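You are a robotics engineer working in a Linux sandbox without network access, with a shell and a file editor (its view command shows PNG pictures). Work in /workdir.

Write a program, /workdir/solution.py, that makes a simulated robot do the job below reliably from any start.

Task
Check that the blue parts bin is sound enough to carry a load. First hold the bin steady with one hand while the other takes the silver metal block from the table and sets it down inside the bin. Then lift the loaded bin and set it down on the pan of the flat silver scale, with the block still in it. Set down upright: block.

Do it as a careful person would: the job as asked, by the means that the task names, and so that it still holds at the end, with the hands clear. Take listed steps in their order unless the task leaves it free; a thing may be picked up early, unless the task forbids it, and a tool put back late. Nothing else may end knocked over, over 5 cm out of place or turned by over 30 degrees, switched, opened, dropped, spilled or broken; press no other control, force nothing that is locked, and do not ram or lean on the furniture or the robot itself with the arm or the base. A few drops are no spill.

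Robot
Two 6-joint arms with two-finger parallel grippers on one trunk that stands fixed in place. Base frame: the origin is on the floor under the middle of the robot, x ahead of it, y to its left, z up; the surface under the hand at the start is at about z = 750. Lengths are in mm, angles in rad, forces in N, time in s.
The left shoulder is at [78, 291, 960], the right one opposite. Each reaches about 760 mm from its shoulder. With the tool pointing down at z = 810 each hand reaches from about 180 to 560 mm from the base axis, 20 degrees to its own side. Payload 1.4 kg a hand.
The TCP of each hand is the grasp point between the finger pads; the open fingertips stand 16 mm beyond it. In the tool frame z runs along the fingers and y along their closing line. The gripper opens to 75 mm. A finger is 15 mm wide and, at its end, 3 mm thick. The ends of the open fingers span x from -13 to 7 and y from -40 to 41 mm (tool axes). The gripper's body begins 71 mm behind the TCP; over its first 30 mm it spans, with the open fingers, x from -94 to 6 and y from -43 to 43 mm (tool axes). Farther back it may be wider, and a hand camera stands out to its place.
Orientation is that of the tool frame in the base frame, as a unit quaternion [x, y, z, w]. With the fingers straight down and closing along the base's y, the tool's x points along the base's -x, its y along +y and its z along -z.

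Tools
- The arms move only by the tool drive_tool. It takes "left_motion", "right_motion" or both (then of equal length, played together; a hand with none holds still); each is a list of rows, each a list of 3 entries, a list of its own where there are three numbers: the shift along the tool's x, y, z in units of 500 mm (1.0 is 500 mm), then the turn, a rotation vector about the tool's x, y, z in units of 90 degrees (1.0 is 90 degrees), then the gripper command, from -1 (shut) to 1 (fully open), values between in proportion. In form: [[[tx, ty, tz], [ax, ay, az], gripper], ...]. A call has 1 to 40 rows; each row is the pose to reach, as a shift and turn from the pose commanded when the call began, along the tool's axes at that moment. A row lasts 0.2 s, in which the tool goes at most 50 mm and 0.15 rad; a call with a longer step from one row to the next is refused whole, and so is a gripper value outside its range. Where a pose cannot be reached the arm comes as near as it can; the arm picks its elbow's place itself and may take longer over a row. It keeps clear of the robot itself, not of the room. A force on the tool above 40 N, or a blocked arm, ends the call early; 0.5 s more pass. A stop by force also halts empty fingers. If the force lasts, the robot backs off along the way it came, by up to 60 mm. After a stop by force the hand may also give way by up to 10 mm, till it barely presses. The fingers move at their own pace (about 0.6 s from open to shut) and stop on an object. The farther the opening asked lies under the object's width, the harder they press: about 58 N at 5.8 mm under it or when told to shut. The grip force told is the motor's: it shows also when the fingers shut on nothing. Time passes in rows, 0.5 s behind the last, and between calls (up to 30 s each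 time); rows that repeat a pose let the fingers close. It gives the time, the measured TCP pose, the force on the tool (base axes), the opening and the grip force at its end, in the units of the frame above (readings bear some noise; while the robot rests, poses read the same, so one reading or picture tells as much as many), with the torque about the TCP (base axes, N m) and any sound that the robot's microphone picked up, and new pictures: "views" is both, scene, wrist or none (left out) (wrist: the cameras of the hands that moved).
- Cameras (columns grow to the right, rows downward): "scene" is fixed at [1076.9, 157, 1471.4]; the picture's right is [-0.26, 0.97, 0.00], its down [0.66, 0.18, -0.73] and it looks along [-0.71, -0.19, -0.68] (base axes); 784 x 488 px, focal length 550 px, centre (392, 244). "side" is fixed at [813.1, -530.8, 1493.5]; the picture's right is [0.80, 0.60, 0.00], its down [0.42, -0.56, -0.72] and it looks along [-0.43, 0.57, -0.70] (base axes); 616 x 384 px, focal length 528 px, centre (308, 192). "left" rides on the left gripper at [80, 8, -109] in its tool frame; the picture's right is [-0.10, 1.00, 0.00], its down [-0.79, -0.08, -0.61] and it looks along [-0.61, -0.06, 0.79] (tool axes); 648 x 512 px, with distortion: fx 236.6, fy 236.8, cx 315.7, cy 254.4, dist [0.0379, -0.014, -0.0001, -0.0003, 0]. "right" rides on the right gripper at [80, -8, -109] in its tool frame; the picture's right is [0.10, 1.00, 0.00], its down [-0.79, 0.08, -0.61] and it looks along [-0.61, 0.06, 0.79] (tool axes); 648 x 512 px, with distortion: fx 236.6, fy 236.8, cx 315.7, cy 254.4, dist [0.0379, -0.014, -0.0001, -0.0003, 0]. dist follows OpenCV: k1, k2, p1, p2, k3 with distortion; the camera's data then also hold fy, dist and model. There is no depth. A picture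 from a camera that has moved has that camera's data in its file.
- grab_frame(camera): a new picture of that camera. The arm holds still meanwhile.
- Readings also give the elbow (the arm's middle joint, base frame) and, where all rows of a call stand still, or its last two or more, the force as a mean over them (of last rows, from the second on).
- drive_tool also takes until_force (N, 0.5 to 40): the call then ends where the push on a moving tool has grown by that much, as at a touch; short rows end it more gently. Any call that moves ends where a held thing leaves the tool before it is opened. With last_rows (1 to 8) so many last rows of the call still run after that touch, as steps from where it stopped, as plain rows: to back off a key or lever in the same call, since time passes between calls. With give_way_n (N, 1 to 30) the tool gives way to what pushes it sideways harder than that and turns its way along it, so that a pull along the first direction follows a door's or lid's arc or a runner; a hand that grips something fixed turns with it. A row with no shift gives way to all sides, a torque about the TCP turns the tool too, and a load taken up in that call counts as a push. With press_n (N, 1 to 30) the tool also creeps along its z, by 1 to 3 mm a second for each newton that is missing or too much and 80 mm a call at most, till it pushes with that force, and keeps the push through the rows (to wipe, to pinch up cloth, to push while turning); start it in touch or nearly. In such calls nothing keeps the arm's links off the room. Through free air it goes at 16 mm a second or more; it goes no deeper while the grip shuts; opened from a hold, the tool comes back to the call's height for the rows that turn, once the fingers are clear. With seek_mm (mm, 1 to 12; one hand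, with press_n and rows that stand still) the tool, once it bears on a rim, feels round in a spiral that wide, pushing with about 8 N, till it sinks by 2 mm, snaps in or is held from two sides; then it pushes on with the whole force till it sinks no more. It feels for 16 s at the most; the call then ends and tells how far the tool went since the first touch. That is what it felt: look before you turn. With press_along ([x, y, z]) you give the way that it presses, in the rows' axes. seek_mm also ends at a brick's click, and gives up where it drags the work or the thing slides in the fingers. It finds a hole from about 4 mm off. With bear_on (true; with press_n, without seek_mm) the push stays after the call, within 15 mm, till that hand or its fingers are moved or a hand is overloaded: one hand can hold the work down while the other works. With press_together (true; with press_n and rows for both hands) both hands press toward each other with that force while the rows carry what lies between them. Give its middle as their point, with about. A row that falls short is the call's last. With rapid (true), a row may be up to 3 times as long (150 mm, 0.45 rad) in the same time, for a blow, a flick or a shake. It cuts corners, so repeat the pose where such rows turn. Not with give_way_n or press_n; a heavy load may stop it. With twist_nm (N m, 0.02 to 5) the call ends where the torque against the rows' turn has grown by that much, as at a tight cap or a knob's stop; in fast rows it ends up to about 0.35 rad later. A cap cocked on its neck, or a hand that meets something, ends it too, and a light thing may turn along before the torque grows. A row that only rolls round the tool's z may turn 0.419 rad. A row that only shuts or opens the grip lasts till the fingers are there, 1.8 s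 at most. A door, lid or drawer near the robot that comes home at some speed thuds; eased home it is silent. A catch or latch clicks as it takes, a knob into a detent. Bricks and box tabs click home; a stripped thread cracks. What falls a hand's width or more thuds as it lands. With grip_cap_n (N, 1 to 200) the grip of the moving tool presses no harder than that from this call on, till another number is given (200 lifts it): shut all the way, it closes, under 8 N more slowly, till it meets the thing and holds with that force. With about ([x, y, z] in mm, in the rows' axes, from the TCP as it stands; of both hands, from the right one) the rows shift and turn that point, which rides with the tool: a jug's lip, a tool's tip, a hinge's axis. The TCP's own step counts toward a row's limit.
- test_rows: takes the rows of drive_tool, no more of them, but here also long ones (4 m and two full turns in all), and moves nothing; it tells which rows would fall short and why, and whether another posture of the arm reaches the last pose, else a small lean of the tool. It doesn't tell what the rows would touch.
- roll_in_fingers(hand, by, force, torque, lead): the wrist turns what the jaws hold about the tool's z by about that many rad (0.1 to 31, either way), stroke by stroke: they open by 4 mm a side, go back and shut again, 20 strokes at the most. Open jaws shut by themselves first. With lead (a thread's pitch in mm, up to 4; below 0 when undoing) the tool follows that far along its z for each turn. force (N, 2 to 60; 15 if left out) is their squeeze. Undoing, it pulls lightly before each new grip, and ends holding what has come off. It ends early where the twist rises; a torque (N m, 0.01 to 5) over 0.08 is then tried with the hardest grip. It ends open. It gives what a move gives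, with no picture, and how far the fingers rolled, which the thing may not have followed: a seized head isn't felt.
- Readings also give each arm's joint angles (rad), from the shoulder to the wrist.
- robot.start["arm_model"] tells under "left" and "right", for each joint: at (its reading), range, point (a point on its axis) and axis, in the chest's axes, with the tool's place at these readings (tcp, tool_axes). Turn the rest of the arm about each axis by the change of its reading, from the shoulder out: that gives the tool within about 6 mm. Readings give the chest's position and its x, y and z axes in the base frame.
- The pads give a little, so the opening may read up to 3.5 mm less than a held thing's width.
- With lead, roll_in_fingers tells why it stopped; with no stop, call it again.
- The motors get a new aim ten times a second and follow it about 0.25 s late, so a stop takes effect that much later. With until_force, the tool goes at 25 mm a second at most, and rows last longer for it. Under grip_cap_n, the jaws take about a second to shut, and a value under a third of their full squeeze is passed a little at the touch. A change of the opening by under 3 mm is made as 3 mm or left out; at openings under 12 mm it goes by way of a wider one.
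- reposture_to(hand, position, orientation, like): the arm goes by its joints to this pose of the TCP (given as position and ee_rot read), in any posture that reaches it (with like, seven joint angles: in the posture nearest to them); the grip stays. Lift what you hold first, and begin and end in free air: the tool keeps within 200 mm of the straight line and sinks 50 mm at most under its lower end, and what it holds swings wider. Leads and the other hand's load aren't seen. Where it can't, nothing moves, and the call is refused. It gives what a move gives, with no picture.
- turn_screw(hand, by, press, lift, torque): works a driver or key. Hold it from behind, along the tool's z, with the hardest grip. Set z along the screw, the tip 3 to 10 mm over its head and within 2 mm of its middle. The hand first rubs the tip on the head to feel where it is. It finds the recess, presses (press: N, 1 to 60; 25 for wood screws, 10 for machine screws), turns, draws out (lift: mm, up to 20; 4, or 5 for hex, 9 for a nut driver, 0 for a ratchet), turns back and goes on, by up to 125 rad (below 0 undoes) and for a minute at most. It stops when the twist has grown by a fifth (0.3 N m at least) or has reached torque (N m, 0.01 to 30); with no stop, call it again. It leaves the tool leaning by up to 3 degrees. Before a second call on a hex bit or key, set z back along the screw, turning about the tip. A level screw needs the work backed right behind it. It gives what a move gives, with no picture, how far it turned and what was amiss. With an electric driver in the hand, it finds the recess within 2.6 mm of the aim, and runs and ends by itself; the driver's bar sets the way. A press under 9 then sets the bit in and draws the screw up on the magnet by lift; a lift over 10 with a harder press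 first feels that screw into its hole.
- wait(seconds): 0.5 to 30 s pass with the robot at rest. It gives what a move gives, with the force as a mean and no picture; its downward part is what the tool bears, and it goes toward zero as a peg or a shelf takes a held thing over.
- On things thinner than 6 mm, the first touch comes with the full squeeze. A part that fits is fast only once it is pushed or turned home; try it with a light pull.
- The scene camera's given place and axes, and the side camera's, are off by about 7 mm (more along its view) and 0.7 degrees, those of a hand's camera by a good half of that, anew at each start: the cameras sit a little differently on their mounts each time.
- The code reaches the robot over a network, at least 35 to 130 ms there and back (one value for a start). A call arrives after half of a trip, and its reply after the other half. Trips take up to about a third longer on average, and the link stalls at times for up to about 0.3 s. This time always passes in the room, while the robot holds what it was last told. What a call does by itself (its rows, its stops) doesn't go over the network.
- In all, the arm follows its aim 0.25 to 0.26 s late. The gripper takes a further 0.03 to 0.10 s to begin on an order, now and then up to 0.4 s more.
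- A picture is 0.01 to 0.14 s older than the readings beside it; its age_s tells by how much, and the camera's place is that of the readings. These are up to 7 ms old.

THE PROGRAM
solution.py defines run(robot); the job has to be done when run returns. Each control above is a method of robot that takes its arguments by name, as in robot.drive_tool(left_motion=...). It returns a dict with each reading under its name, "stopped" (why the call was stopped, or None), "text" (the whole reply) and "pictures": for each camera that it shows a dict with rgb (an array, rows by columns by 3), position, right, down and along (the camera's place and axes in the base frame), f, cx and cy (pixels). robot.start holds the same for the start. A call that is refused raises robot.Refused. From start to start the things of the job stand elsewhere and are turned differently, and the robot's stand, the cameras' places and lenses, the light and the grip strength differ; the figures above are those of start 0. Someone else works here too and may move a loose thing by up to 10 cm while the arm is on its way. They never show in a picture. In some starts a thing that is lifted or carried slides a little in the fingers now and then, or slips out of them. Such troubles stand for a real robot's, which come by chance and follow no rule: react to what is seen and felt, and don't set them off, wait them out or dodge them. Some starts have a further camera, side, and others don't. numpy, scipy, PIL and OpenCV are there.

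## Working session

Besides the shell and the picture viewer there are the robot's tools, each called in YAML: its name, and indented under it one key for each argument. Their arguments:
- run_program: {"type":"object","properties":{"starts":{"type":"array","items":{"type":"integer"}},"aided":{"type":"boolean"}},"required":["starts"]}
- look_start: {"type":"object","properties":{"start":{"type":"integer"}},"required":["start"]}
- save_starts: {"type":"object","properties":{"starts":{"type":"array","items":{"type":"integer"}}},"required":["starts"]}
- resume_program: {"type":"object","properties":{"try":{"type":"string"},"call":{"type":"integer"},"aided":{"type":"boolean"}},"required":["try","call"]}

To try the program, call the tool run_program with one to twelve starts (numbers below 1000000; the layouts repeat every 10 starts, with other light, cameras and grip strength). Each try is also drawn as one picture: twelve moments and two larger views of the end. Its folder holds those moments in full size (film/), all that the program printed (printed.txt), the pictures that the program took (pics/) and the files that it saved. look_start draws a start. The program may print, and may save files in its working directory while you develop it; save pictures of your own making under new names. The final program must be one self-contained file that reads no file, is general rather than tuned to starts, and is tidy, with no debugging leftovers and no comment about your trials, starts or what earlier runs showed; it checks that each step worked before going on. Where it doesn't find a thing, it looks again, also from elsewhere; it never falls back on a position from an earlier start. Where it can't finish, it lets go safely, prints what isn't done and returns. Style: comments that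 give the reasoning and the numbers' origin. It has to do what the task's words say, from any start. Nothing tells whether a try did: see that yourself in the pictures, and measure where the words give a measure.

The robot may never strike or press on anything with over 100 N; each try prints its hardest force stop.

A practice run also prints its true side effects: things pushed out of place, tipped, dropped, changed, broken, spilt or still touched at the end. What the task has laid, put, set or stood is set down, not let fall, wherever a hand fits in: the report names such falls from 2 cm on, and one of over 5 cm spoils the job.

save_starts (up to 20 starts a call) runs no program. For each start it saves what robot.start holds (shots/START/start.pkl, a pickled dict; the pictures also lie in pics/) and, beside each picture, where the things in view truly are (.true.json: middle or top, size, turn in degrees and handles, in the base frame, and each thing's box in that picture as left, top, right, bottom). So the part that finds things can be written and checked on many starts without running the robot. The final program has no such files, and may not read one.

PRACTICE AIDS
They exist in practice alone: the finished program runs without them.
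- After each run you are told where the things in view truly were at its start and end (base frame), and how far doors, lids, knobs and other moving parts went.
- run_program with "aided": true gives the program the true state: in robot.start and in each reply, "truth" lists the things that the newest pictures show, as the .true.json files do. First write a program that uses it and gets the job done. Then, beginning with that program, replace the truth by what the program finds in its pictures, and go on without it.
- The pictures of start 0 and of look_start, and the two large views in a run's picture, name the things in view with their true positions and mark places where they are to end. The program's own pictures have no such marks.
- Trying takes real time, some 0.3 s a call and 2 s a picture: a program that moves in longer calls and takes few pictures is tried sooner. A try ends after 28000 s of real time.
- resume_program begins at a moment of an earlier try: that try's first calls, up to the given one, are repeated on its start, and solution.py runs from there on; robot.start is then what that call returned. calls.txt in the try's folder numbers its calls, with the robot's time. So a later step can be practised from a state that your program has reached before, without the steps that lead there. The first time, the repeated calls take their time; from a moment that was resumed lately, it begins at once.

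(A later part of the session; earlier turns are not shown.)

run_program:
  starts: [170,171,172,173,174,175,176,177,178,179]

```text
start 170: the program ran to its end; ended at 175 s after 137 calls; force stops 0; side effects: none; picture: runs/061_start170/film.png
truly, at the start (base frame, mm): blue parts bin middle [491.0, -40.0, 812.0], turned -103.0 degrees; short test block middle [273.0, -114.0, 787.0], turned 56.0 degrees; cover bin top [491.0, -40.0, 754.0], turned -103.0 degrees; parts scale pan top [677.0, 143.0, 768.0], turned -135.0 degrees; usb stick middle [316.0, -340.0, 754.0], turned -65.0 degrees; down button middle [538.0, -293.0, 798.0], slid to -0.0 (shut 0.0, open 3.0); probe button middle [517.0, -319.0, 798.0], slid to -0.0 (shut 0.0, open 3.0); speed dial middle [488.0, -350.0, 804.0], turned to 70.0 degrees (shut 0.0, open 70.0); power switch middle [573.0, -264.0, 798.0], turned to 20.0 degrees (shut 0.0, open 20.0); parts scale tare button middle [565.0, 178.0, 769.0], slid to -0.0 (shut 0.0, open 2.0); up button middle [560.0, -311.0, 798.0], slid to -0.0 (shut 0.0, open 3.0); cycle button middle [539.0, -337.0, 798.0], slid to -0.0 (shut 0.0, open 3.0); jog box middle [558.0, -330.0, 773.0], turned -129.0 degrees; emergency stop middle [534.0, -387.0, 815.0], slid to 0.0 (shut 0.0, open 7.0); parts scale middle [665.0, 156.0, 759.0], turned -135.0 degrees
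truly, at the end (base frame, mm): blue parts bin middle [675.0, 142.0, 830.0], turned -44.0 degrees; short test block middle [682.0, 134.0, 809.0], turned 105.0 degrees; cover bin top [675.0, 142.0, 772.0], turned -44.0 degrees; parts scale pan top [677.0, 143.0, 768.0], turned -135.0 degrees; usb stick middle [316.0, -340.0, 754.0], turned -65.0 degrees; speed dial middle [488.0, -350.0, 804.0], turned to 70.0 degrees (shut 0.0, open 70.0); probe button middle [517.0, -319.0, 798.0], slid to -0.0 (shut 0.0, open 3.0); emergency stop middle [534.0, -387.0, 815.0], slid to 0.0 (shut 0.0, open 7.0); down button middle [538.0, -293.0, 798.0], slid to -0.0 (shut 0.0, open 3.0); cycle button middle [539.0, -337.0, 798.0], slid to -0.0 (shut 0.0, open 3.0); up button middle [560.0, -311.0, 798.0], slid to -0.0 (shut 0.0, open 3.0); jog box middle [558.0, -330.0, 773.0], turned -129.0 degrees; power switch middle [573.0, -264.0, 798.0], turned to 20.0 degrees (shut 0.0, open 20.0); parts scale tare button middle [565.0, 178.0, 769.0], slid to -0.0 (shut 0.0, open 2.0); parts scale middle [665.0, 156.0, 759.0], turned -135.0 degrees
truly, parts that move: down button slides from 0 (shut) to 3 (open) mm: -0 at the start, -0 to -0 on the way, -0 at the end; probe button slides from 0 (shut) to 3 (open) mm: -0 at the start, -0 to -0 on the way, -0 at the end; speed dial turns from 0 (shut) to 70 (open) degrees: 70 at the start, 70 to 70 on the way, 70 at the end; power switch turns from 0 (shut) to 20 (open) degrees: 20 at the start, 20 to 20 on the way, 20 at the end; parts scale tare button slides from 0 (shut) to 2 (open) mm: -0 at the start, -0 to -0 on the way, -0 at the end; up button slides from 0 (shut) to 3 (open) mm: -0 at the start, -0 to -0 on the way, -0 at the end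; cycle button slides from 0 (shut) to 3 (open) mm: -0 at the start, -0 to -0 on the way, -0 at the end; emergency stop slides from 0 (shut) to 7 (open) mm: 0 at the start, 0 to 0 on the way, 0 at the end
Trouble: it slipped out of the right hand.
Done: the bin stands on the scale's pan with the block upright in it.

start 171: the program ran to its end; ended at 289 s after 246 calls; force stops 0; side effects: none; picture: runs/061_start171/film.png
truly, at the start (base frame, mm): blue parts bin middle [523.0, 33.0, 812.0], turned 21.0 degrees; short test block middle [269.0, -54.0, 787.0], turned -87.0 degrees; cover bin top [523.0, 33.0, 754.0], turned 21.0 degrees; parts scale pan top [677.0, 214.0, 768.0], turned -135.0 degrees; usb stick middle [316.0, -269.0, 754.0], turned -65.0 degrees; speed dial middle [488.0, -279.0, 804.0], turned to 70.0 degrees (shut 0.0, open 70.0); probe button middle [517.0, -248.0, 798.0], slid to -0.0 (shut 0.0, open 3.0); down button middle [538.0, -223.0, 798.0], slid to -0.0 (shut 0.0, open 3.0); power switch middle [573.0, -193.0, 798.0], turned to 20.0 degrees (shut 0.0, open 20.0); cycle button middle [539.0, -266.0, 798.0], slid to -0.0 (shut 0.0, open 3.0); up button middle [560.0, -241.0, 798.0], slid to -0.0 (shut 0.0, open 3.0); jog box middle [558.0, -259.0, 773.0], turned -129.0 degrees; emergency stop middle [534.0, -317.0, 815.0], slid to 0.0 (shut 0.0, open 7.0); parts scale tare button middle [565.0, 248.0, 769.0], slid to -0.0 (shut 0.0, open 2.0)
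truly, at the end (base frame, mm): blue parts bin middle [693.0, 216.0, 830.0], turned 18.0 degrees; short test block middle [720.0, 156.0, 809.0], turned 20.0 degrees; cover bin top [693.0, 216.0, 772.0], turned 18.0 degrees; parts scale pan top [677.0, 214.0, 768.0], turned -135.0 degrees; speed dial middle [488.0, -279.0, 804.0], turned to 70.0 degrees (shut 0.0, open 70.0); usb stick middle [316.0, -269.0, 754.0], turned -65.0 degrees; emergency stop middle [534.0, -317.0, 815.0], slid to 0.0 (shut 0.0, open 7.0); probe button middle [517.0, -248.0, 798.0], slid to -0.0 (shut 0.0, open 3.0); cycle button middle [539.0, -266.0, 798.0], slid to -0.0 (shut 0.0, open 3.0); down button middle [538.0, -223.0, 798.0], slid to -0.0 (shut 0.0, open 3.0); up button middle [560.0, -241.0, 798.0], slid to -0.0 (shut 0.0, open 3.0); jog box middle [558.0, -259.0, 773.0], turned -129.0 degrees; power switch middle [573.0, -193.0, 798.0], turned to 20.0 degrees (shut 0.0, open 20.0); parts scale tare button middle [565.0, 248.0, 769.0], slid to -0.0 (shut 0.0, open 2.0); parts scale middle [665.0, 226.0, 759.0], turned -135.0 degrees
truly, parts that move: speed dial turns from 0 (shut) to 70 (open) degrees: 70 at the start, 70 to 70 on the way, 70 at the end; probe button slides from 0 (shut) to 3 (open) mm: -0 at the start, -0 to -0 on the way, -0 at the end; down button slides from 0 (shut) to 3 (open) mm: -0 at the start, -0 to -0 on the way, -0 at the end; power switch turns from 0 (shut) to 20 (open) degrees: 20 at the start, 20 to 20 on the way, 20 at the end; cycle button slides from 0 (shut) to 3 (open) mm: -0 at the start, -0 to -0 on the way, -0 at the end; up button slides from 0 (shut) to 3 (open) mm: -0 at the start, -0 to -0 on the way, -0 at the end; emergency stop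 slides from 0 (shut) to 7 (open) mm: 0 at the start, 0 to 0 on the way, 0 at the end; parts scale tare button slides from 0 (shut) to 2 (open) mm: -0 at the start, -0 to -0 on the way, -0 at the end
Trouble: it slipped out of the right hand.
Trouble: it slipped out of the right hand.
Trouble: it slipped out of the right hand.
Trouble: it slipped out of the right hand.
Done: the bin stands on the scale's pan with the block upright in it.

start 172: the program ran to its end; ended at 209 s after 187 calls; force stops 0; side effects: none; picture: runs/061_start172/film.png
truly, at the start (base frame, mm): blue parts bin middle [557.0, -27.0, 812.0], turned 28.0 degrees; short test block middle [474.0, -175.0, 787.0], turned -11.0 degrees; cover bin top [557.0, -27.0, 754.0], turned 28.0 degrees; parts scale pan top [713.0, 108.0, 768.0], turned -135.0 degrees; usb stick middle [352.0, -375.0, 754.0], turned -65.0 degrees; speed dial middle [523.0, -385.0, 804.0], turned to 70.0 degrees (shut 0.0, open 70.0); probe button middle [552.0, -354.0, 798.0], slid to -0.0 (shut 0.0, open 3.0); down button middle [573.0, -329.0, 798.0], slid to -0.0 (shut 0.0, open 3.0); parts scale tare button middle [600.0, 142.0, 769.0], slid to -0.0 (shut 0.0, open 2.0); power switch middle [609.0, -299.0, 798.0], turned to 20.0 degrees (shut 0.0, open 20.0); cycle button middle [575.0, -372.0, 798.0], slid to -0.0 (shut 0.0, open 3.0); up button middle [595.0, -347.0, 798.0], slid to -0.0 (shut 0.0, open 3.0); jog box middle [593.0, -366.0, 773.0], turned -129.0 degrees; emergency stop middle [569.0, -423.0, 815.0], slid to 0.0 (shut 0.0, open 7.0)
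truly, at the end (base frame, mm): blue parts bin middle [736.0, 111.0, 830.0], turned 24.0 degrees; short test block middle [755.0, 70.0, 809.0], turned 25.0 degrees; usb stick middle [352.0, -375.0, 754.0], turned -65.0 degrees; speed dial middle [523.0, -385.0, 804.0], turned to 70.0 degrees (shut 0.0, open 70.0); probe button middle [552.0, -354.0, 798.0], slid to -0.0 (shut 0.0, open 3.0); down button middle [573.0, -329.0, 798.0], slid to -0.0 (shut 0.0, open 3.0); cycle button middle [575.0, -372.0, 798.0], slid to -0.0 (shut 0.0, open 3.0); emergency stop middle [569.0, -423.0, 815.0], slid to 0.0 (shut 0.0, open 7.0); up button middle [595.0, -347.0, 798.0], slid to -0.0 (shut 0.0, open 3.0); power switch middle [609.0, -299.0, 798.0], turned to 20.0 degrees (shut 0.0, open 20.0); jog box middle [593.0, -366.0, 773.0], turned -129.0 degrees; parts scale tare button middle [600.0, 142.0, 769.0], slid to -0.0 (shut 0.0, open 2.0)
truly, parts that move: speed dial turns from 0 (shut) to 70 (open) degrees: 70 at the start, 70 to 70 on the way, 70 at the end; probe button slides from 0 (shut) to 3 (open) mm: -0 at the start, -0 to -0 on the way, -0 at the end; down button slides from 0 (shut) to 3 (open) mm: -0 at the start, -0 to -0 on the way, -0 at the end; parts scale tare button slides from 0 (shut) to 2 (open) mm: -0 at the start, -0 to -0 on the way, -0 at the end; power switch turns from 0 (shut) to 20 (open) degrees: 20 at the start, 20 to 20 on the way, 20 at the end; cycle button slides from 0 (shut) to 3 (open) mm: -0 at the start, -0 to -0 on the way, -0 at the end; up button slides from 0 (shut) to 3 (open) mm: -0 at the start, -0 to -0 on the way, -0 at the end; emergency stop slides from 0 (shut) to 7 (open) mm: 0 at the start, 0 to 0 on the way, 0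 at the end
Trouble: the bin is not where it was.
Done: the bin stands on the scale's pan with the block upright in it.

start 173: the program ran to its end; ended at 150 s after 135 calls; force stops 0; side effects: none; picture: runs/061_start173/film.png
truly, at the start (base frame, mm): blue parts bin middle [413.0, -61.0, 812.0], turned -160.0 degrees; short test block middle [228.0, -272.0, 787.0], turned 118.0 degrees; cover bin top [413.0, -61.0, 754.0], turned -160.0 degrees; parts scale pan top [677.0, 72.0, 768.0], turned -135.0 degrees; usb stick middle [316.0, -411.0, 754.0], turned -65.0 degrees; speed dial middle [488.0, -421.0, 804.0], turned to 70.0 degrees (shut 0.0, open 70.0); probe button middle [517.0, -390.0, 798.0], slid to -0.0 (shut 0.0, open 3.0); down button middle [538.0, -364.0, 798.0], slid to -0.0 (shut 0.0, open 3.0); power switch middle [573.0, -335.0, 798.0], turned to 20.0 degrees (shut 0.0, open 20.0); cycle button middle [539.0, -408.0, 798.0], slid to -0.0 (shut 0.0, open 3.0); up button middle [560.0, -382.0, 798.0], slid to -0.0 (shut 0.0, open 3.0); emergency stop middle [534.0, -458.0, 815.0], slid to 0.0 (shut 0.0, open 7.0); jog box middle [558.0, -401.0, 773.0], turned -129.0 degrees; parts scale tare button middle [565.0, 107.0, 769.0], slid to -0.0 (shut 0.0, open 2.0)
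truly, at the end (base frame, mm): blue parts bin middle [690.0, 74.0, 830.0], turned -163.0 degrees; short test block middle [693.0, 26.0, 809.0], turned -117.0 degrees; cover bin top [690.0, 74.0, 772.0], turned -163.0 degrees; parts scale pan top [677.0, 72.0, 768.0], turned -135.0 degrees; usb stick middle [316.0, -411.0, 754.0], turned -65.0 degrees; speed dial middle [488.0, -421.0, 804.0], turned to 70.0 degrees (shut 0.0, open 70.0); probe button middle [517.0, -390.0, 798.0], slid to -0.0 (shut 0.0, open 3.0); down button middle [538.0, -364.0, 798.0], slid to -0.0 (shut 0.0, open 3.0); cycle button middle [539.0, -408.0, 798.0], slid to -0.0 (shut 0.0, open 3.0); emergency stop middle [534.0, -458.0, 815.0], slid to 0.0 (shut 0.0, open 7.0); up button middle [560.0, -382.0, 798.0], slid to -0.0 (shut 0.0, open 3.0); power switch middle [573.0, -335.0, 798.0], turned to 20.0 degrees (shut 0.0, open 20.0); jog box middle [558.0, -401.0, 773.0], turned -129.0 degrees; parts scale tare button middle [565.0, 107.0, 769.0], slid to -0.0 (shut 0.0, open 2.0)
truly, parts that move: speed dial turns from 0 (shut) to 70 (open) degrees: 70 at the start, 70 to 70 on the way, 70 at the end; probe button slides from 0 (shut) to 3 (open) mm: -0 at the start, -0 to -0 on the way, -0 at the end; down button slides from 0 (shut) to 3 (open) mm: -0 at the start, -0 to -0 on the way, -0 at the end; power switch turns from 0 (shut) to 20 (open) degrees: 20 at the start, 20 to 20 on the way, 20 at the end; cycle button slides from 0 (shut) to 3 (open) mm: -0 at the start, -0 to -0 on the way, -0 at the end; up button slides from 0 (shut) to 3 (open) mm: -0 at the start, -0 to -0 on the way, -0 at the end; emergency stop slides from 0 (shut) to 7 (open) mm: 0 at the start, 0 to 0 on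 the way, 0 at the end; parts scale tare button slides from 0 (shut) to 2 (open) mm: -0 at the start, -0 to -0 on the way, -0 at the end
Trouble: it slipped out of the right hand.
Done: the bin stands on the scale's pan with the block upright in it.

start 174: the program ran to its end; ended at 108 s after 107 calls; force stops 0; side effects: none; picture: runs/061_start174/film.png
truly, at the start (base frame, mm): blue parts bin middle [491.0, -56.0, 812.0], turned 77.0 degrees; short test block middle [359.0, -187.0, 787.0], turned -56.0 degrees; cover bin top [491.0, -56.0, 754.0], turned 77.0 degrees; parts scale pan top [677.0, 143.0, 768.0], turned -135.0 degrees; usb stick middle [316.0, -340.0, 754.0], turned -65.0 degrees; speed dial middle [488.0, -350.0, 804.0], turned to 70.0 degrees (shut 0.0, open 70.0); down button middle [538.0, -293.0, 798.0], slid to -0.0 (shut 0.0, open 3.0); probe button middle [517.0, -319.0, 798.0], slid to -0.0 (shut 0.0, open 3.0); power switch middle [573.0, -264.0, 798.0], turned to 20.0 degrees (shut 0.0, open 20.0); up button middle [560.0, -311.0, 798.0], slid to -0.0 (shut 0.0, open 3.0); cycle button middle [539.0, -337.0, 798.0], slid to -0.0 (shut 0.0, open 3.0); jog box middle [558.0, -330.0, 773.0], turned -129.0 degrees; emergency stop middle [534.0, -387.0, 815.0], slid to 0.0 (shut 0.0, open 7.0); parts scale tare button middle [565.0, 178.0, 769.0], slid to -0.0 (shut 0.0, open 2.0)
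truly, at the end (base frame, mm): blue parts bin middle [681.0, 137.0, 830.0], turned 135.0 degrees; short test block middle [707.0, 171.0, 809.0], turned 30.0 degrees; cover bin top [681.0, 137.0, 772.0], turned 135.0 degrees; parts scale pan top [677.0, 143.0, 768.0], turned -135.0 degrees; usb stick middle [316.0, -340.0, 754.0], turned -65.0 degrees; speed dial middle [488.0, -350.0, 804.0], turned to 70.0 degrees (shut 0.0, open 70.0); probe button middle [517.0, -319.0, 798.0], slid to -0.0 (shut 0.0, open 3.0); emergency stop middle [534.0, -387.0, 815.0], slid to 0.0 (shut 0.0, open 7.0); down button middle [538.0, -293.0, 798.0], slid to -0.0 (shut 0.0, open 3.0); cycle button middle [539.0, -337.0, 798.0], slid to -0.0 (shut 0.0, open 3.0); up button middle [560.0, -311.0, 798.0], slid to -0.0 (shut 0.0, open 3.0); jog box middle [558.0, -330.0, 773.0], turned -129.0 degrees; power switch middle [573.0, -264.0, 798.0], turned to 20.0 degrees (shut 0.0, open 20.0); parts scale tare button middle [565.0, 178.0, 769.0], slid to -0.0 (shut 0.0, open 2.0); parts scale middle [665.0, 156.0, 759.0], turned -135.0 degrees
truly, parts that move: speed dial turns from 0 (shut) to 70 (open) degrees: 70 at the start, 70 to 70 on the way, 70 at the end; down button slides from 0 (shut) to 3 (open) mm: -0 at the start, -0 to -0 on the way, -0 at the end; probe button slides from 0 (shut) to 3 (open) mm: -0 at the start, -0 to -0 on the way, -0 at the end; power switch turns from 0 (shut) to 20 (open) degrees: 20 at the start, 20 to 20 on the way, 20 at the end; up button slides from 0 (shut) to 3 (open) mm: -0 at the start, -0 to -0 on the way, -0 at the end; cycle button slides from 0 (shut) to 3 (open) mm: -0 at the start, -0 to -0 on the way, -0 at the end; emergency stop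 slides from 0 (shut) to 7 (open) mm: 0 at the start, 0 to 0 on the way, 0 at the end; parts scale tare button slides from 0 (shut) to 2 (open) mm: -0 at the start, -0 to -0 on the way, -0 at the end
Done: the bin stands on the scale's pan with the block upright in it.

start 175: the program ran to its end; ended at 137 s after 137 calls; force stops 0; side effects: none; picture: runs/061_start175/film.png
truly, at the start (base frame, mm): blue parts bin middle [438.0, -13.0, 812.0], turned -115.0 degrees; short test block middle [259.0, -96.0, 787.0], turned -86.0 degrees; cover bin top [438.0, -13.0, 754.0], turned -115.0 degrees; parts scale pan top [677.0, 143.0, 768.0], turned -135.0 degrees; parts scale tare button middle [565.0, 177.0, 769.0], slid to -0.0 (shut 0.0, open 2.0); usb stick middle [316.0, -340.0, 754.0], turned -65.0 degrees; speed dial middle [488.0, -350.0, 804.0], turned to 70.0 degrees (shut 0.0, open 70.0); probe button middle [517.0, -319.0, 798.0], slid to -0.0 (shut 0.0, open 3.0); down button middle [538.0, -293.0, 798.0], slid to -0.0 (shut 0.0, open 3.0); parts scale middle [665.0, 156.0, 759.0], turned -135.0 degrees; power switch middle [573.0, -264.0, 798.0], turned to 20.0 degrees (shut 0.0, open 20.0); cycle button middle [539.0, -337.0, 798.0], slid to -0.0 (shut 0.0, open 3.0); up button middle [560.0, -312.0, 798.0], slid to -0.0 (shut 0.0, open 3.0)
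truly, at the end (base frame, mm): blue parts bin middle [678.0, 146.0, 830.0], turned -168.0 degrees; short test block middle [691.0, 102.0, 809.0], turned -166.0 degrees; cover bin top [678.0, 146.0, 772.0], turned -168.0 degrees; parts scale pan top [677.0, 143.0, 768.0], turned -135.0 degrees; usb stick middle [316.0, -340.0, 754.0], turned -65.0 degrees; speed dial middle [488.0, -350.0, 804.0], turned to 70.0 degrees (shut 0.0, open 70.0); probe button middle [517.0, -319.0, 798.0], slid to -0.0 (shut 0.0, open 3.0); emergency stop middle [534.0, -387.0, 815.0], slid to 0.0 (shut 0.0, open 7.0); down button middle [538.0, -293.0, 798.0], slid to -0.0 (shut 0.0, open 3.0); cycle button middle [539.0, -337.0, 798.0], slid to -0.0 (shut 0.0, open 3.0); up button middle [560.0, -312.0, 798.0], slid to -0.0 (shut 0.0, open 3.0); jog box middle [558.0, -330.0, 773.0], turned -129.0 degrees; power switch middle [573.0, -264.0, 798.0], turned to 20.0 degrees (shut 0.0, open 20.0); parts scale tare button middle [565.0, 177.0, 769.0], slid to -0.0 (shut 0.0, open 2.0); parts scale middle [665.0, 156.0, 759.0], turned -135.0 degrees
truly, parts that move: parts scale tare button slides from 0 (shut) to 2 (open) mm: -0 at the start, -0 to -0 on the way, -0 at the end; speed dial turns from 0 (shut) to 70 (open) degrees: 70 at the start, 70 to 70 on the way, 70 at the end; probe button slides from 0 (shut) to 3 (open) mm: -0 at the start, -0 to -0 on the way, -0 at the end; down button slides from 0 (shut) to 3 (open) mm: -0 at the start, -0 to -0 on the way, -0 at the end; power switch turns from 0 (shut) to 20 (open) degrees: 20 at the start, 20 to 20 on the way, 20 at the end; cycle button slides from 0 (shut) to 3 (open) mm: -0 at the start, -0 to -0 on the way, -0 at the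 end; up button slides from 0 (shut) to 3 (open) mm: -0 at the start, -0 to -0 on the way, -0 at the end; emergency stop slides from 0 (shut) to 7 (open) mm: 0 at the start, 0 to 0 on the way, 0 at the end
Trouble: it slipped out of the left hand.
Done: the bin stands on the scale's pan with the block upright in it.

start 176: the program ran to its end; ended at 181 s after 159 calls; force stops 0; side effects: none; picture: runs/061_start176/film.png
truly, at the start (base frame, mm): blue parts bin middle [467.0, 5.0, 812.0], turned 36.0 degrees; short test block middle [269.0, -102.0, 787.0], turned -166.0 degrees; cover bin top [467.0, 5.0, 754.0], turned 36.0 degrees; parts scale pan top [677.0, 143.0, 768.0], turned -135.0 degrees; usb stick middle [316.0, -340.0, 754.0], turned -65.0 degrees; speed dial middle [488.0, -350.0, 804.0], turned to 70.0 degrees (shut 0.0, open 70.0); probe button middle [517.0, -319.0, 798.0], slid to -0.0 (shut 0.0, open 3.0); down button middle [538.0, -293.0, 798.0], slid to -0.0 (shut 0.0, open 3.0); power switch middle [573.0, -264.0, 798.0], turned to 20.0 degrees (shut 0.0, open 20.0); cycle button middle [539.0, -337.0, 798.0], slid to -0.0 (shut 0.0, open 3.0); up button middle [560.0, -312.0, 798.0], slid to -0.0 (shut 0.0, open 3.0); parts scale tare button middle [565.0, 177.0, 769.0], slid to -0.0 (shut 0.0, open 2.0); jog box middle [558.0, -330.0, 773.0], turned -129.0 degrees; emergency stop middle [534.0, -387.0, 815.0], slid to 0.0 (shut 0.0, open 7.0)
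truly, at the end (base frame, mm): blue parts bin middle [689.0, 134.0, 830.0], turned 130.0 degrees; short test block middle [723.0, 163.0, 809.0], turned -142.0 degrees; cover bin top [689.0, 134.0, 772.0], turned 130.0 degrees; parts scale pan top [677.0, 143.0, 768.0], turned -135.0 degrees; speed dial middle [488.0, -350.0, 804.0], turned to 70.0 degrees (shut 0.0, open 70.0); usb stick middle [316.0, -340.0, 754.0], turned -65.0 degrees; probe button middle [517.0, -319.0, 798.0], slid to -0.0 (shut 0.0, open 3.0); emergency stop middle [534.0, -387.0, 815.0], slid to 0.0 (shut 0.0, open 7.0); down button middle [538.0, -293.0, 798.0], slid to -0.0 (shut 0.0, open 3.0); cycle button middle [539.0, -337.0, 798.0], slid to -0.0 (shut 0.0, open 3.0); up button middle [560.0, -312.0, 798.0], slid to -0.0 (shut 0.0, open 3.0); jog box middle [558.0, -330.0, 773.0], turned -129.0 degrees; power switch middle [573.0, -264.0, 798.0], turned to 20.0 degrees (shut 0.0, open 20.0); parts scale tare button middle [565.0, 177.0, 769.0], slid to -0.0 (shut 0.0, open 2.0); parts scale middle [665.0, 156.0, 759.0], turned -135.0 degrees
truly, parts that move: speed dial turns from 0 (shut) to 70 (open) degrees: 70 at the start, 70 to 70 on the way, 70 at the end; probe button slides from 0 (shut) to 3 (open) mm: -0 at the start, -0 to -0 on the way, -0 at the end; down button slides from 0 (shut) to 3 (open) mm: -0 at the start, -0 to -0 on the way, -0 at the end; power switch turns from 0 (shut) to 20 (open) degrees: 20 at the start, 20 to 20 on the way, 20 at the end; cycle button slides from 0 (shut) to 3 (open) mm: -0 at the start, -0 to -0 on the way, -0 at the end; up button slides from 0 (shut) to 3 (open) mm: -0 at the start, -0 to -0 on the way, -0 at the end; parts scale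 tare button slides from 0 (shut) to 2 (open) mm: -0 at the start, -0 to -0 on the way, -0 at the end; emergency stop slides from 0 (shut) to 7 (open) mm: 0 at the start, 0 to 0 on the way, 0 at the end
Trouble: it slipped out of the right hand.
Done: the bin stands on the scale's pan with the block upright in it.

start 177: the program ran to its end; ended at 175 s after 151 calls; force stops 0; side effects: none; picture: runs/061_start177/film.png
truly, at the start (base frame, mm): blue parts bin middle [440.0, -71.0, 812.0], turned -97.0 degrees; short test block middle [486.0, -202.0, 787.0], turned 49.0 degrees; cover bin top [440.0, -71.0, 754.0], turned -97.0 degrees; parts scale pan top [578.0, 180.0, 768.0], turned -90.0 degrees; parts scale tare button middle [474.0, 125.0, 769.0], slid to -0.0 (shut 0.0, open 2.0); parts scale middle [560.0, 180.0, 759.0], turned -90.0 degrees; usb stick middle [664.0, -417.0, 754.0], turned -20.0 degrees
truly, at the end (base frame, mm): blue parts bin middle [577.0, 186.0, 830.0], turned -136.0 degrees; short test block middle [590.0, 170.0, 809.0], turned -78.0 degrees; cover bin top [577.0, 186.0, 772.0], turned -136.0 degrees; parts scale pan top [578.0, 180.0, 768.0], turned -90.0 degrees; parts scale tare button middle [474.0, 125.0, 769.0], slid to -0.0 (shut 0.0, open 2.0); parts scale middle [560.0, 180.0, 759.0], turned -90.0 degrees; usb stick middle [664.0, -417.0, 754.0], turned -20.0 degrees
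truly, parts that move: parts scale tare button slides from 0 (shut) to 2 (open) mm: -0 at the start, -0 to -0 on the way, -0 at the end; power switch turns from 0 (shut) to 20 (open) degrees: 20 at the start, 20 to 20 on the way, 20 at the end; down button slides from 0 (shut) to 3 (open) mm: -0 at the start, -0 to -0 on the way, -0 at the end; speed dial turns from 0 (shut) to 70 (open) degrees: 70 at the start, 70 to 70 on the way, 70 at the end; probe button slides from 0 (shut) to 3 (open) mm: -0 at the start, -0 to -0 on the way, -0 at the end; cycle button slides from 0 (shut) to 3 (open) mm: -0 at the start, -0 to -0 on the way, -0 at the end; up button slides from 0 (shut) to 3 (open) mm: -0 at the start, -0 to -0 on the way, -0 at the end; emergency stop slides from 0 (shut) to 7 (open) mm: 0 at the start, 0 to 0 on the way, 0 at the end
Done: the bin stands on the scale's pan with the block upright in it.

start 178: the program ran to its end; ended at 124 s after 123 calls; force stops 0; side effects: none; picture: runs/061_start178/film.png
truly, at the start (base frame, mm): blue parts bin middle [445.0, -28.0, 812.0], turned -158.0 degrees; short test block middle [316.0, -151.0, 787.0], turned -83.0 degrees; cover bin top [445.0, -28.0, 754.0], turned -158.0 degrees; parts scale pan top [713.0, 107.0, 768.0], turned -135.0 degrees; usb stick middle [352.0, -375.0, 754.0], turned -65.0 degrees; down button middle [573.0, -329.0, 798.0], slid to -0.0 (shut 0.0, open 3.0); probe button middle [552.0, -354.0, 798.0], slid to -0.0 (shut 0.0, open 3.0); speed dial middle [523.0, -385.0, 804.0], turned to 70.0 degrees (shut 0.0, open 70.0); power switch middle [608.0, -300.0, 798.0], turned to 20.0 degrees (shut 0.0, open 20.0); up button middle [595.0, -347.0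, 798.0], slid to -0.0 (shut 0.0, open 3.0); cycle button middle [575.0, -373.0, 798.0], slid to -0.0 (shut 0.0, open 3.0); jog box middle [593.0, -366.0, 773.0], turned -129.0 degrees; parts scale tare button middle [600.0, 142.0, 769.0], slid to -0.0 (shut 0.0, open 2.0); emergency stop middle [569.0, -423.0, 815.0], slid to 0.0 (shut 0.0, open 7.0)
truly, at the end (base frame, mm): blue parts bin middle [731.0, 122.0, 830.0], turned -152.0 degrees; short test block middle [760.0, 109.0, 809.0], turned -152.0 degrees; cover bin top [731.0, 122.0, 772.0], turned -152.0 degrees; parts scale pan top [713.0, 107.0, 768.0], turned -135.0 degrees; usb stick middle [352.0, -375.0, 754.0], turned -65.0 degrees; speed dial middle [523.0, -385.0, 804.0], turned to 70.0 degrees (shut 0.0, open 70.0); probe button middle [552.0, -354.0, 798.0], slid to -0.0 (shut 0.0, open 3.0); down button middle [573.0, -329.0, 798.0], slid to -0.0 (shut 0.0, open 3.0); cycle button middle [575.0, -373.0, 798.0], slid to -0.0 (shut 0.0, open 3.0); emergency stop middle [569.0, -423.0, 815.0], slid to 0.0 (shut 0.0, open 7.0); up button middle [595.0, -347.0, 798.0], slid to -0.0 (shut 0.0, open 3.0); power switch middle [608.0, -300.0, 798.0], turned to 20.0 degrees (shut 0.0, open 20.0); jog box middle [593.0, -366.0, 773.0], turned -129.0 degrees; parts scale tare button middle [600.0, 142.0, 769.0], slid to -0.0 (shut 0.0, open 2.0)
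truly, parts that move: down button slides from 0 (shut) to 3 (open) mm: -0 at the start, -0 to -0 on the way, -0 at the end; probe button slides from 0 (shut) to 3 (open) mm: -0 at the start, -0 to -0 on the way, -0 at the end; speed dial turns from 0 (shut) to 70 (open) degrees: 70 at the start, 70 to 70 on the way, 70 at the end; power switch turns from 0 (shut) to 20 (open) degrees: 20 at the start, 20 to 20 on the way, 20 at the end; up button slides from 0 (shut) to 3 (open) mm: -0 at the start, -0 to -0 on the way, -0 at the end; cycle button slides from 0 (shut) to 3 (open) mm: -0 at the start, -0 to -0 on the way, -0 at the end; parts scale tare button slides from 0 (shut) to 2 (open) mm: -0 at the start, -0 to -0 on the way, -0 at the end; emergency stop slides from 0 (shut) to 7 (open) mm: 0 at the start, 0 to 0 on the way, 0 at the end
Done: the bin stands on the scale's pan with the block upright in it.

start 179: the program ran to its end; ended at 118 s after 109 calls; force stops 0; side effects: none; picture: runs/061_start179/film.png
truly, at the start (base frame, mm): blue parts bin middle [474.0, 4.0, 812.0], turned -132.0 degrees; short test block middle [313.0, -159.0, 787.0], turned -174.0 degrees; cover bin top [474.0, 4.0, 754.0], turned -132.0 degrees; parts scale pan top [677.0, 143.0, 768.0], turned -135.0 degrees; usb stick middle [316.0, -340.0, 754.0], turned -65.0 degrees; speed dial middle [488.0, -350.0, 804.0], turned to 70.0 degrees (shut 0.0, open 70.0); probe button middle [517.0, -319.0, 798.0], slid to -0.0 (shut 0.0, open 3.0); down button middle [538.0, -293.0, 798.0], slid to -0.0 (shut 0.0, open 3.0); parts scale tare button middle [565.0, 178.0, 769.0], slid to -0.0 (shut 0.0, open 2.0); power switch middle [573.0, -264.0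, 798.0], turned to 20.0 degrees (shut 0.0, open 20.0); cycle button middle [539.0, -337.0, 798.0], slid to -0.0 (shut 0.0, open 3.0); up button middle [560.0, -311.0, 798.0], slid to -0.0 (shut 0.0, open 3.0); jog box middle [558.0, -330.0, 773.0], turned -129.0 degrees; emergency stop middle [534.0, -387.0, 815.0], slid to 0.0 (shut 0.0, open 7.0); parts scale middle [665.0, 156.0, 759.0], turned -135.0 degrees
truly, at the end (base frame, mm): blue parts bin middle [692.0, 148.0, 830.0], turned -164.0 degrees; short test block middle [706.0, 110.0, 809.0], turned 105.0 degrees; cover bin top [692.0, 148.0, 772.0], turned -164.0 degrees; parts scale pan top [677.0, 143.0, 768.0], turned -135.0 degrees; usb stick middle [316.0, -340.0, 754.0], turned -65.0 degrees; speed dial middle [488.0, -350.0, 804.0], turned to 70.0 degrees (shut 0.0, open 70.0); probe button middle [517.0, -319.0, 798.0], slid to -0.0 (shut 0.0, open 3.0); down button middle [538.0, -293.0, 798.0], slid to -0.0 (shut 0.0, open 3.0); emergency stop middle [534.0, -387.0, 815.0], slid to 0.0 (shut 0.0, open 7.0); cycle button middle [539.0, -337.0, 798.0], slid to -0.0 (shut 0.0, open 3.0); up button middle [560.0, -311.0, 798.0], slid to -0.0 (shut 0.0, open 3.0); power switch middle [573.0, -264.0, 798.0], turned to 20.0 degrees (shut 0.0, open 20.0); jog box middle [558.0, -330.0, 773.0], turned -129.0 degrees; parts scale tare button middle [565.0, 178.0, 769.0], slid to -0.0 (shut 0.0, open 2.0); parts scale middle [665.0, 156.0, 759.0], turned -135.0 degrees
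truly, parts that move: speed dial turns from 0 (shut) to 70 (open) degrees: 70 at the start, 70 to 70 on the way, 70 at the end; probe button slides from 0 (shut) to 3 (open) mm: -0 at the start, -0 to -0 on the way, -0 at the end; down button slides from 0 (shut) to 3 (open) mm: -0 at the start, -0 to -0 on the way, -0 at the end; parts scale tare button slides from 0 (shut) to 2 (open) mm: -0 at the start, -0 to -0 on the way, -0 at the end; power switch turns from 0 (shut) to 20 (open) degrees: 20 at the start, 20 to 20 on the way, 20 at the end; cycle button slides from 0 (shut) to 3 (open) mm: -0 at the start, -0 to -0 on the way, -0 at the end; up button slides from 0 (shut) to 3 (open) mm: -0 at the start, -0 to -0 on the way, -0 at the end; emergency stop slides from 0 (shut) to 7 (open) mm: 0 at the start, 0 to 0 on the way, 0 at the end
Done: the bin stands on the scale's pan with the block upright in it.
```

```bash
cd /workdir && cmp solution.py final_g.py && echo same && wc -l solution.py && ls runs | tail -12 && grep -n -i -E "open\(|pickle|truth|debug|imwrite|\.save\(" solution.py
```

```text
same
1987 solution.py
060_start67
060_start69
061_start170
061_start171
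061_start172
061_start173
061_start174
061_start175
061_start176
061_start177
061_start178
061_start179
```

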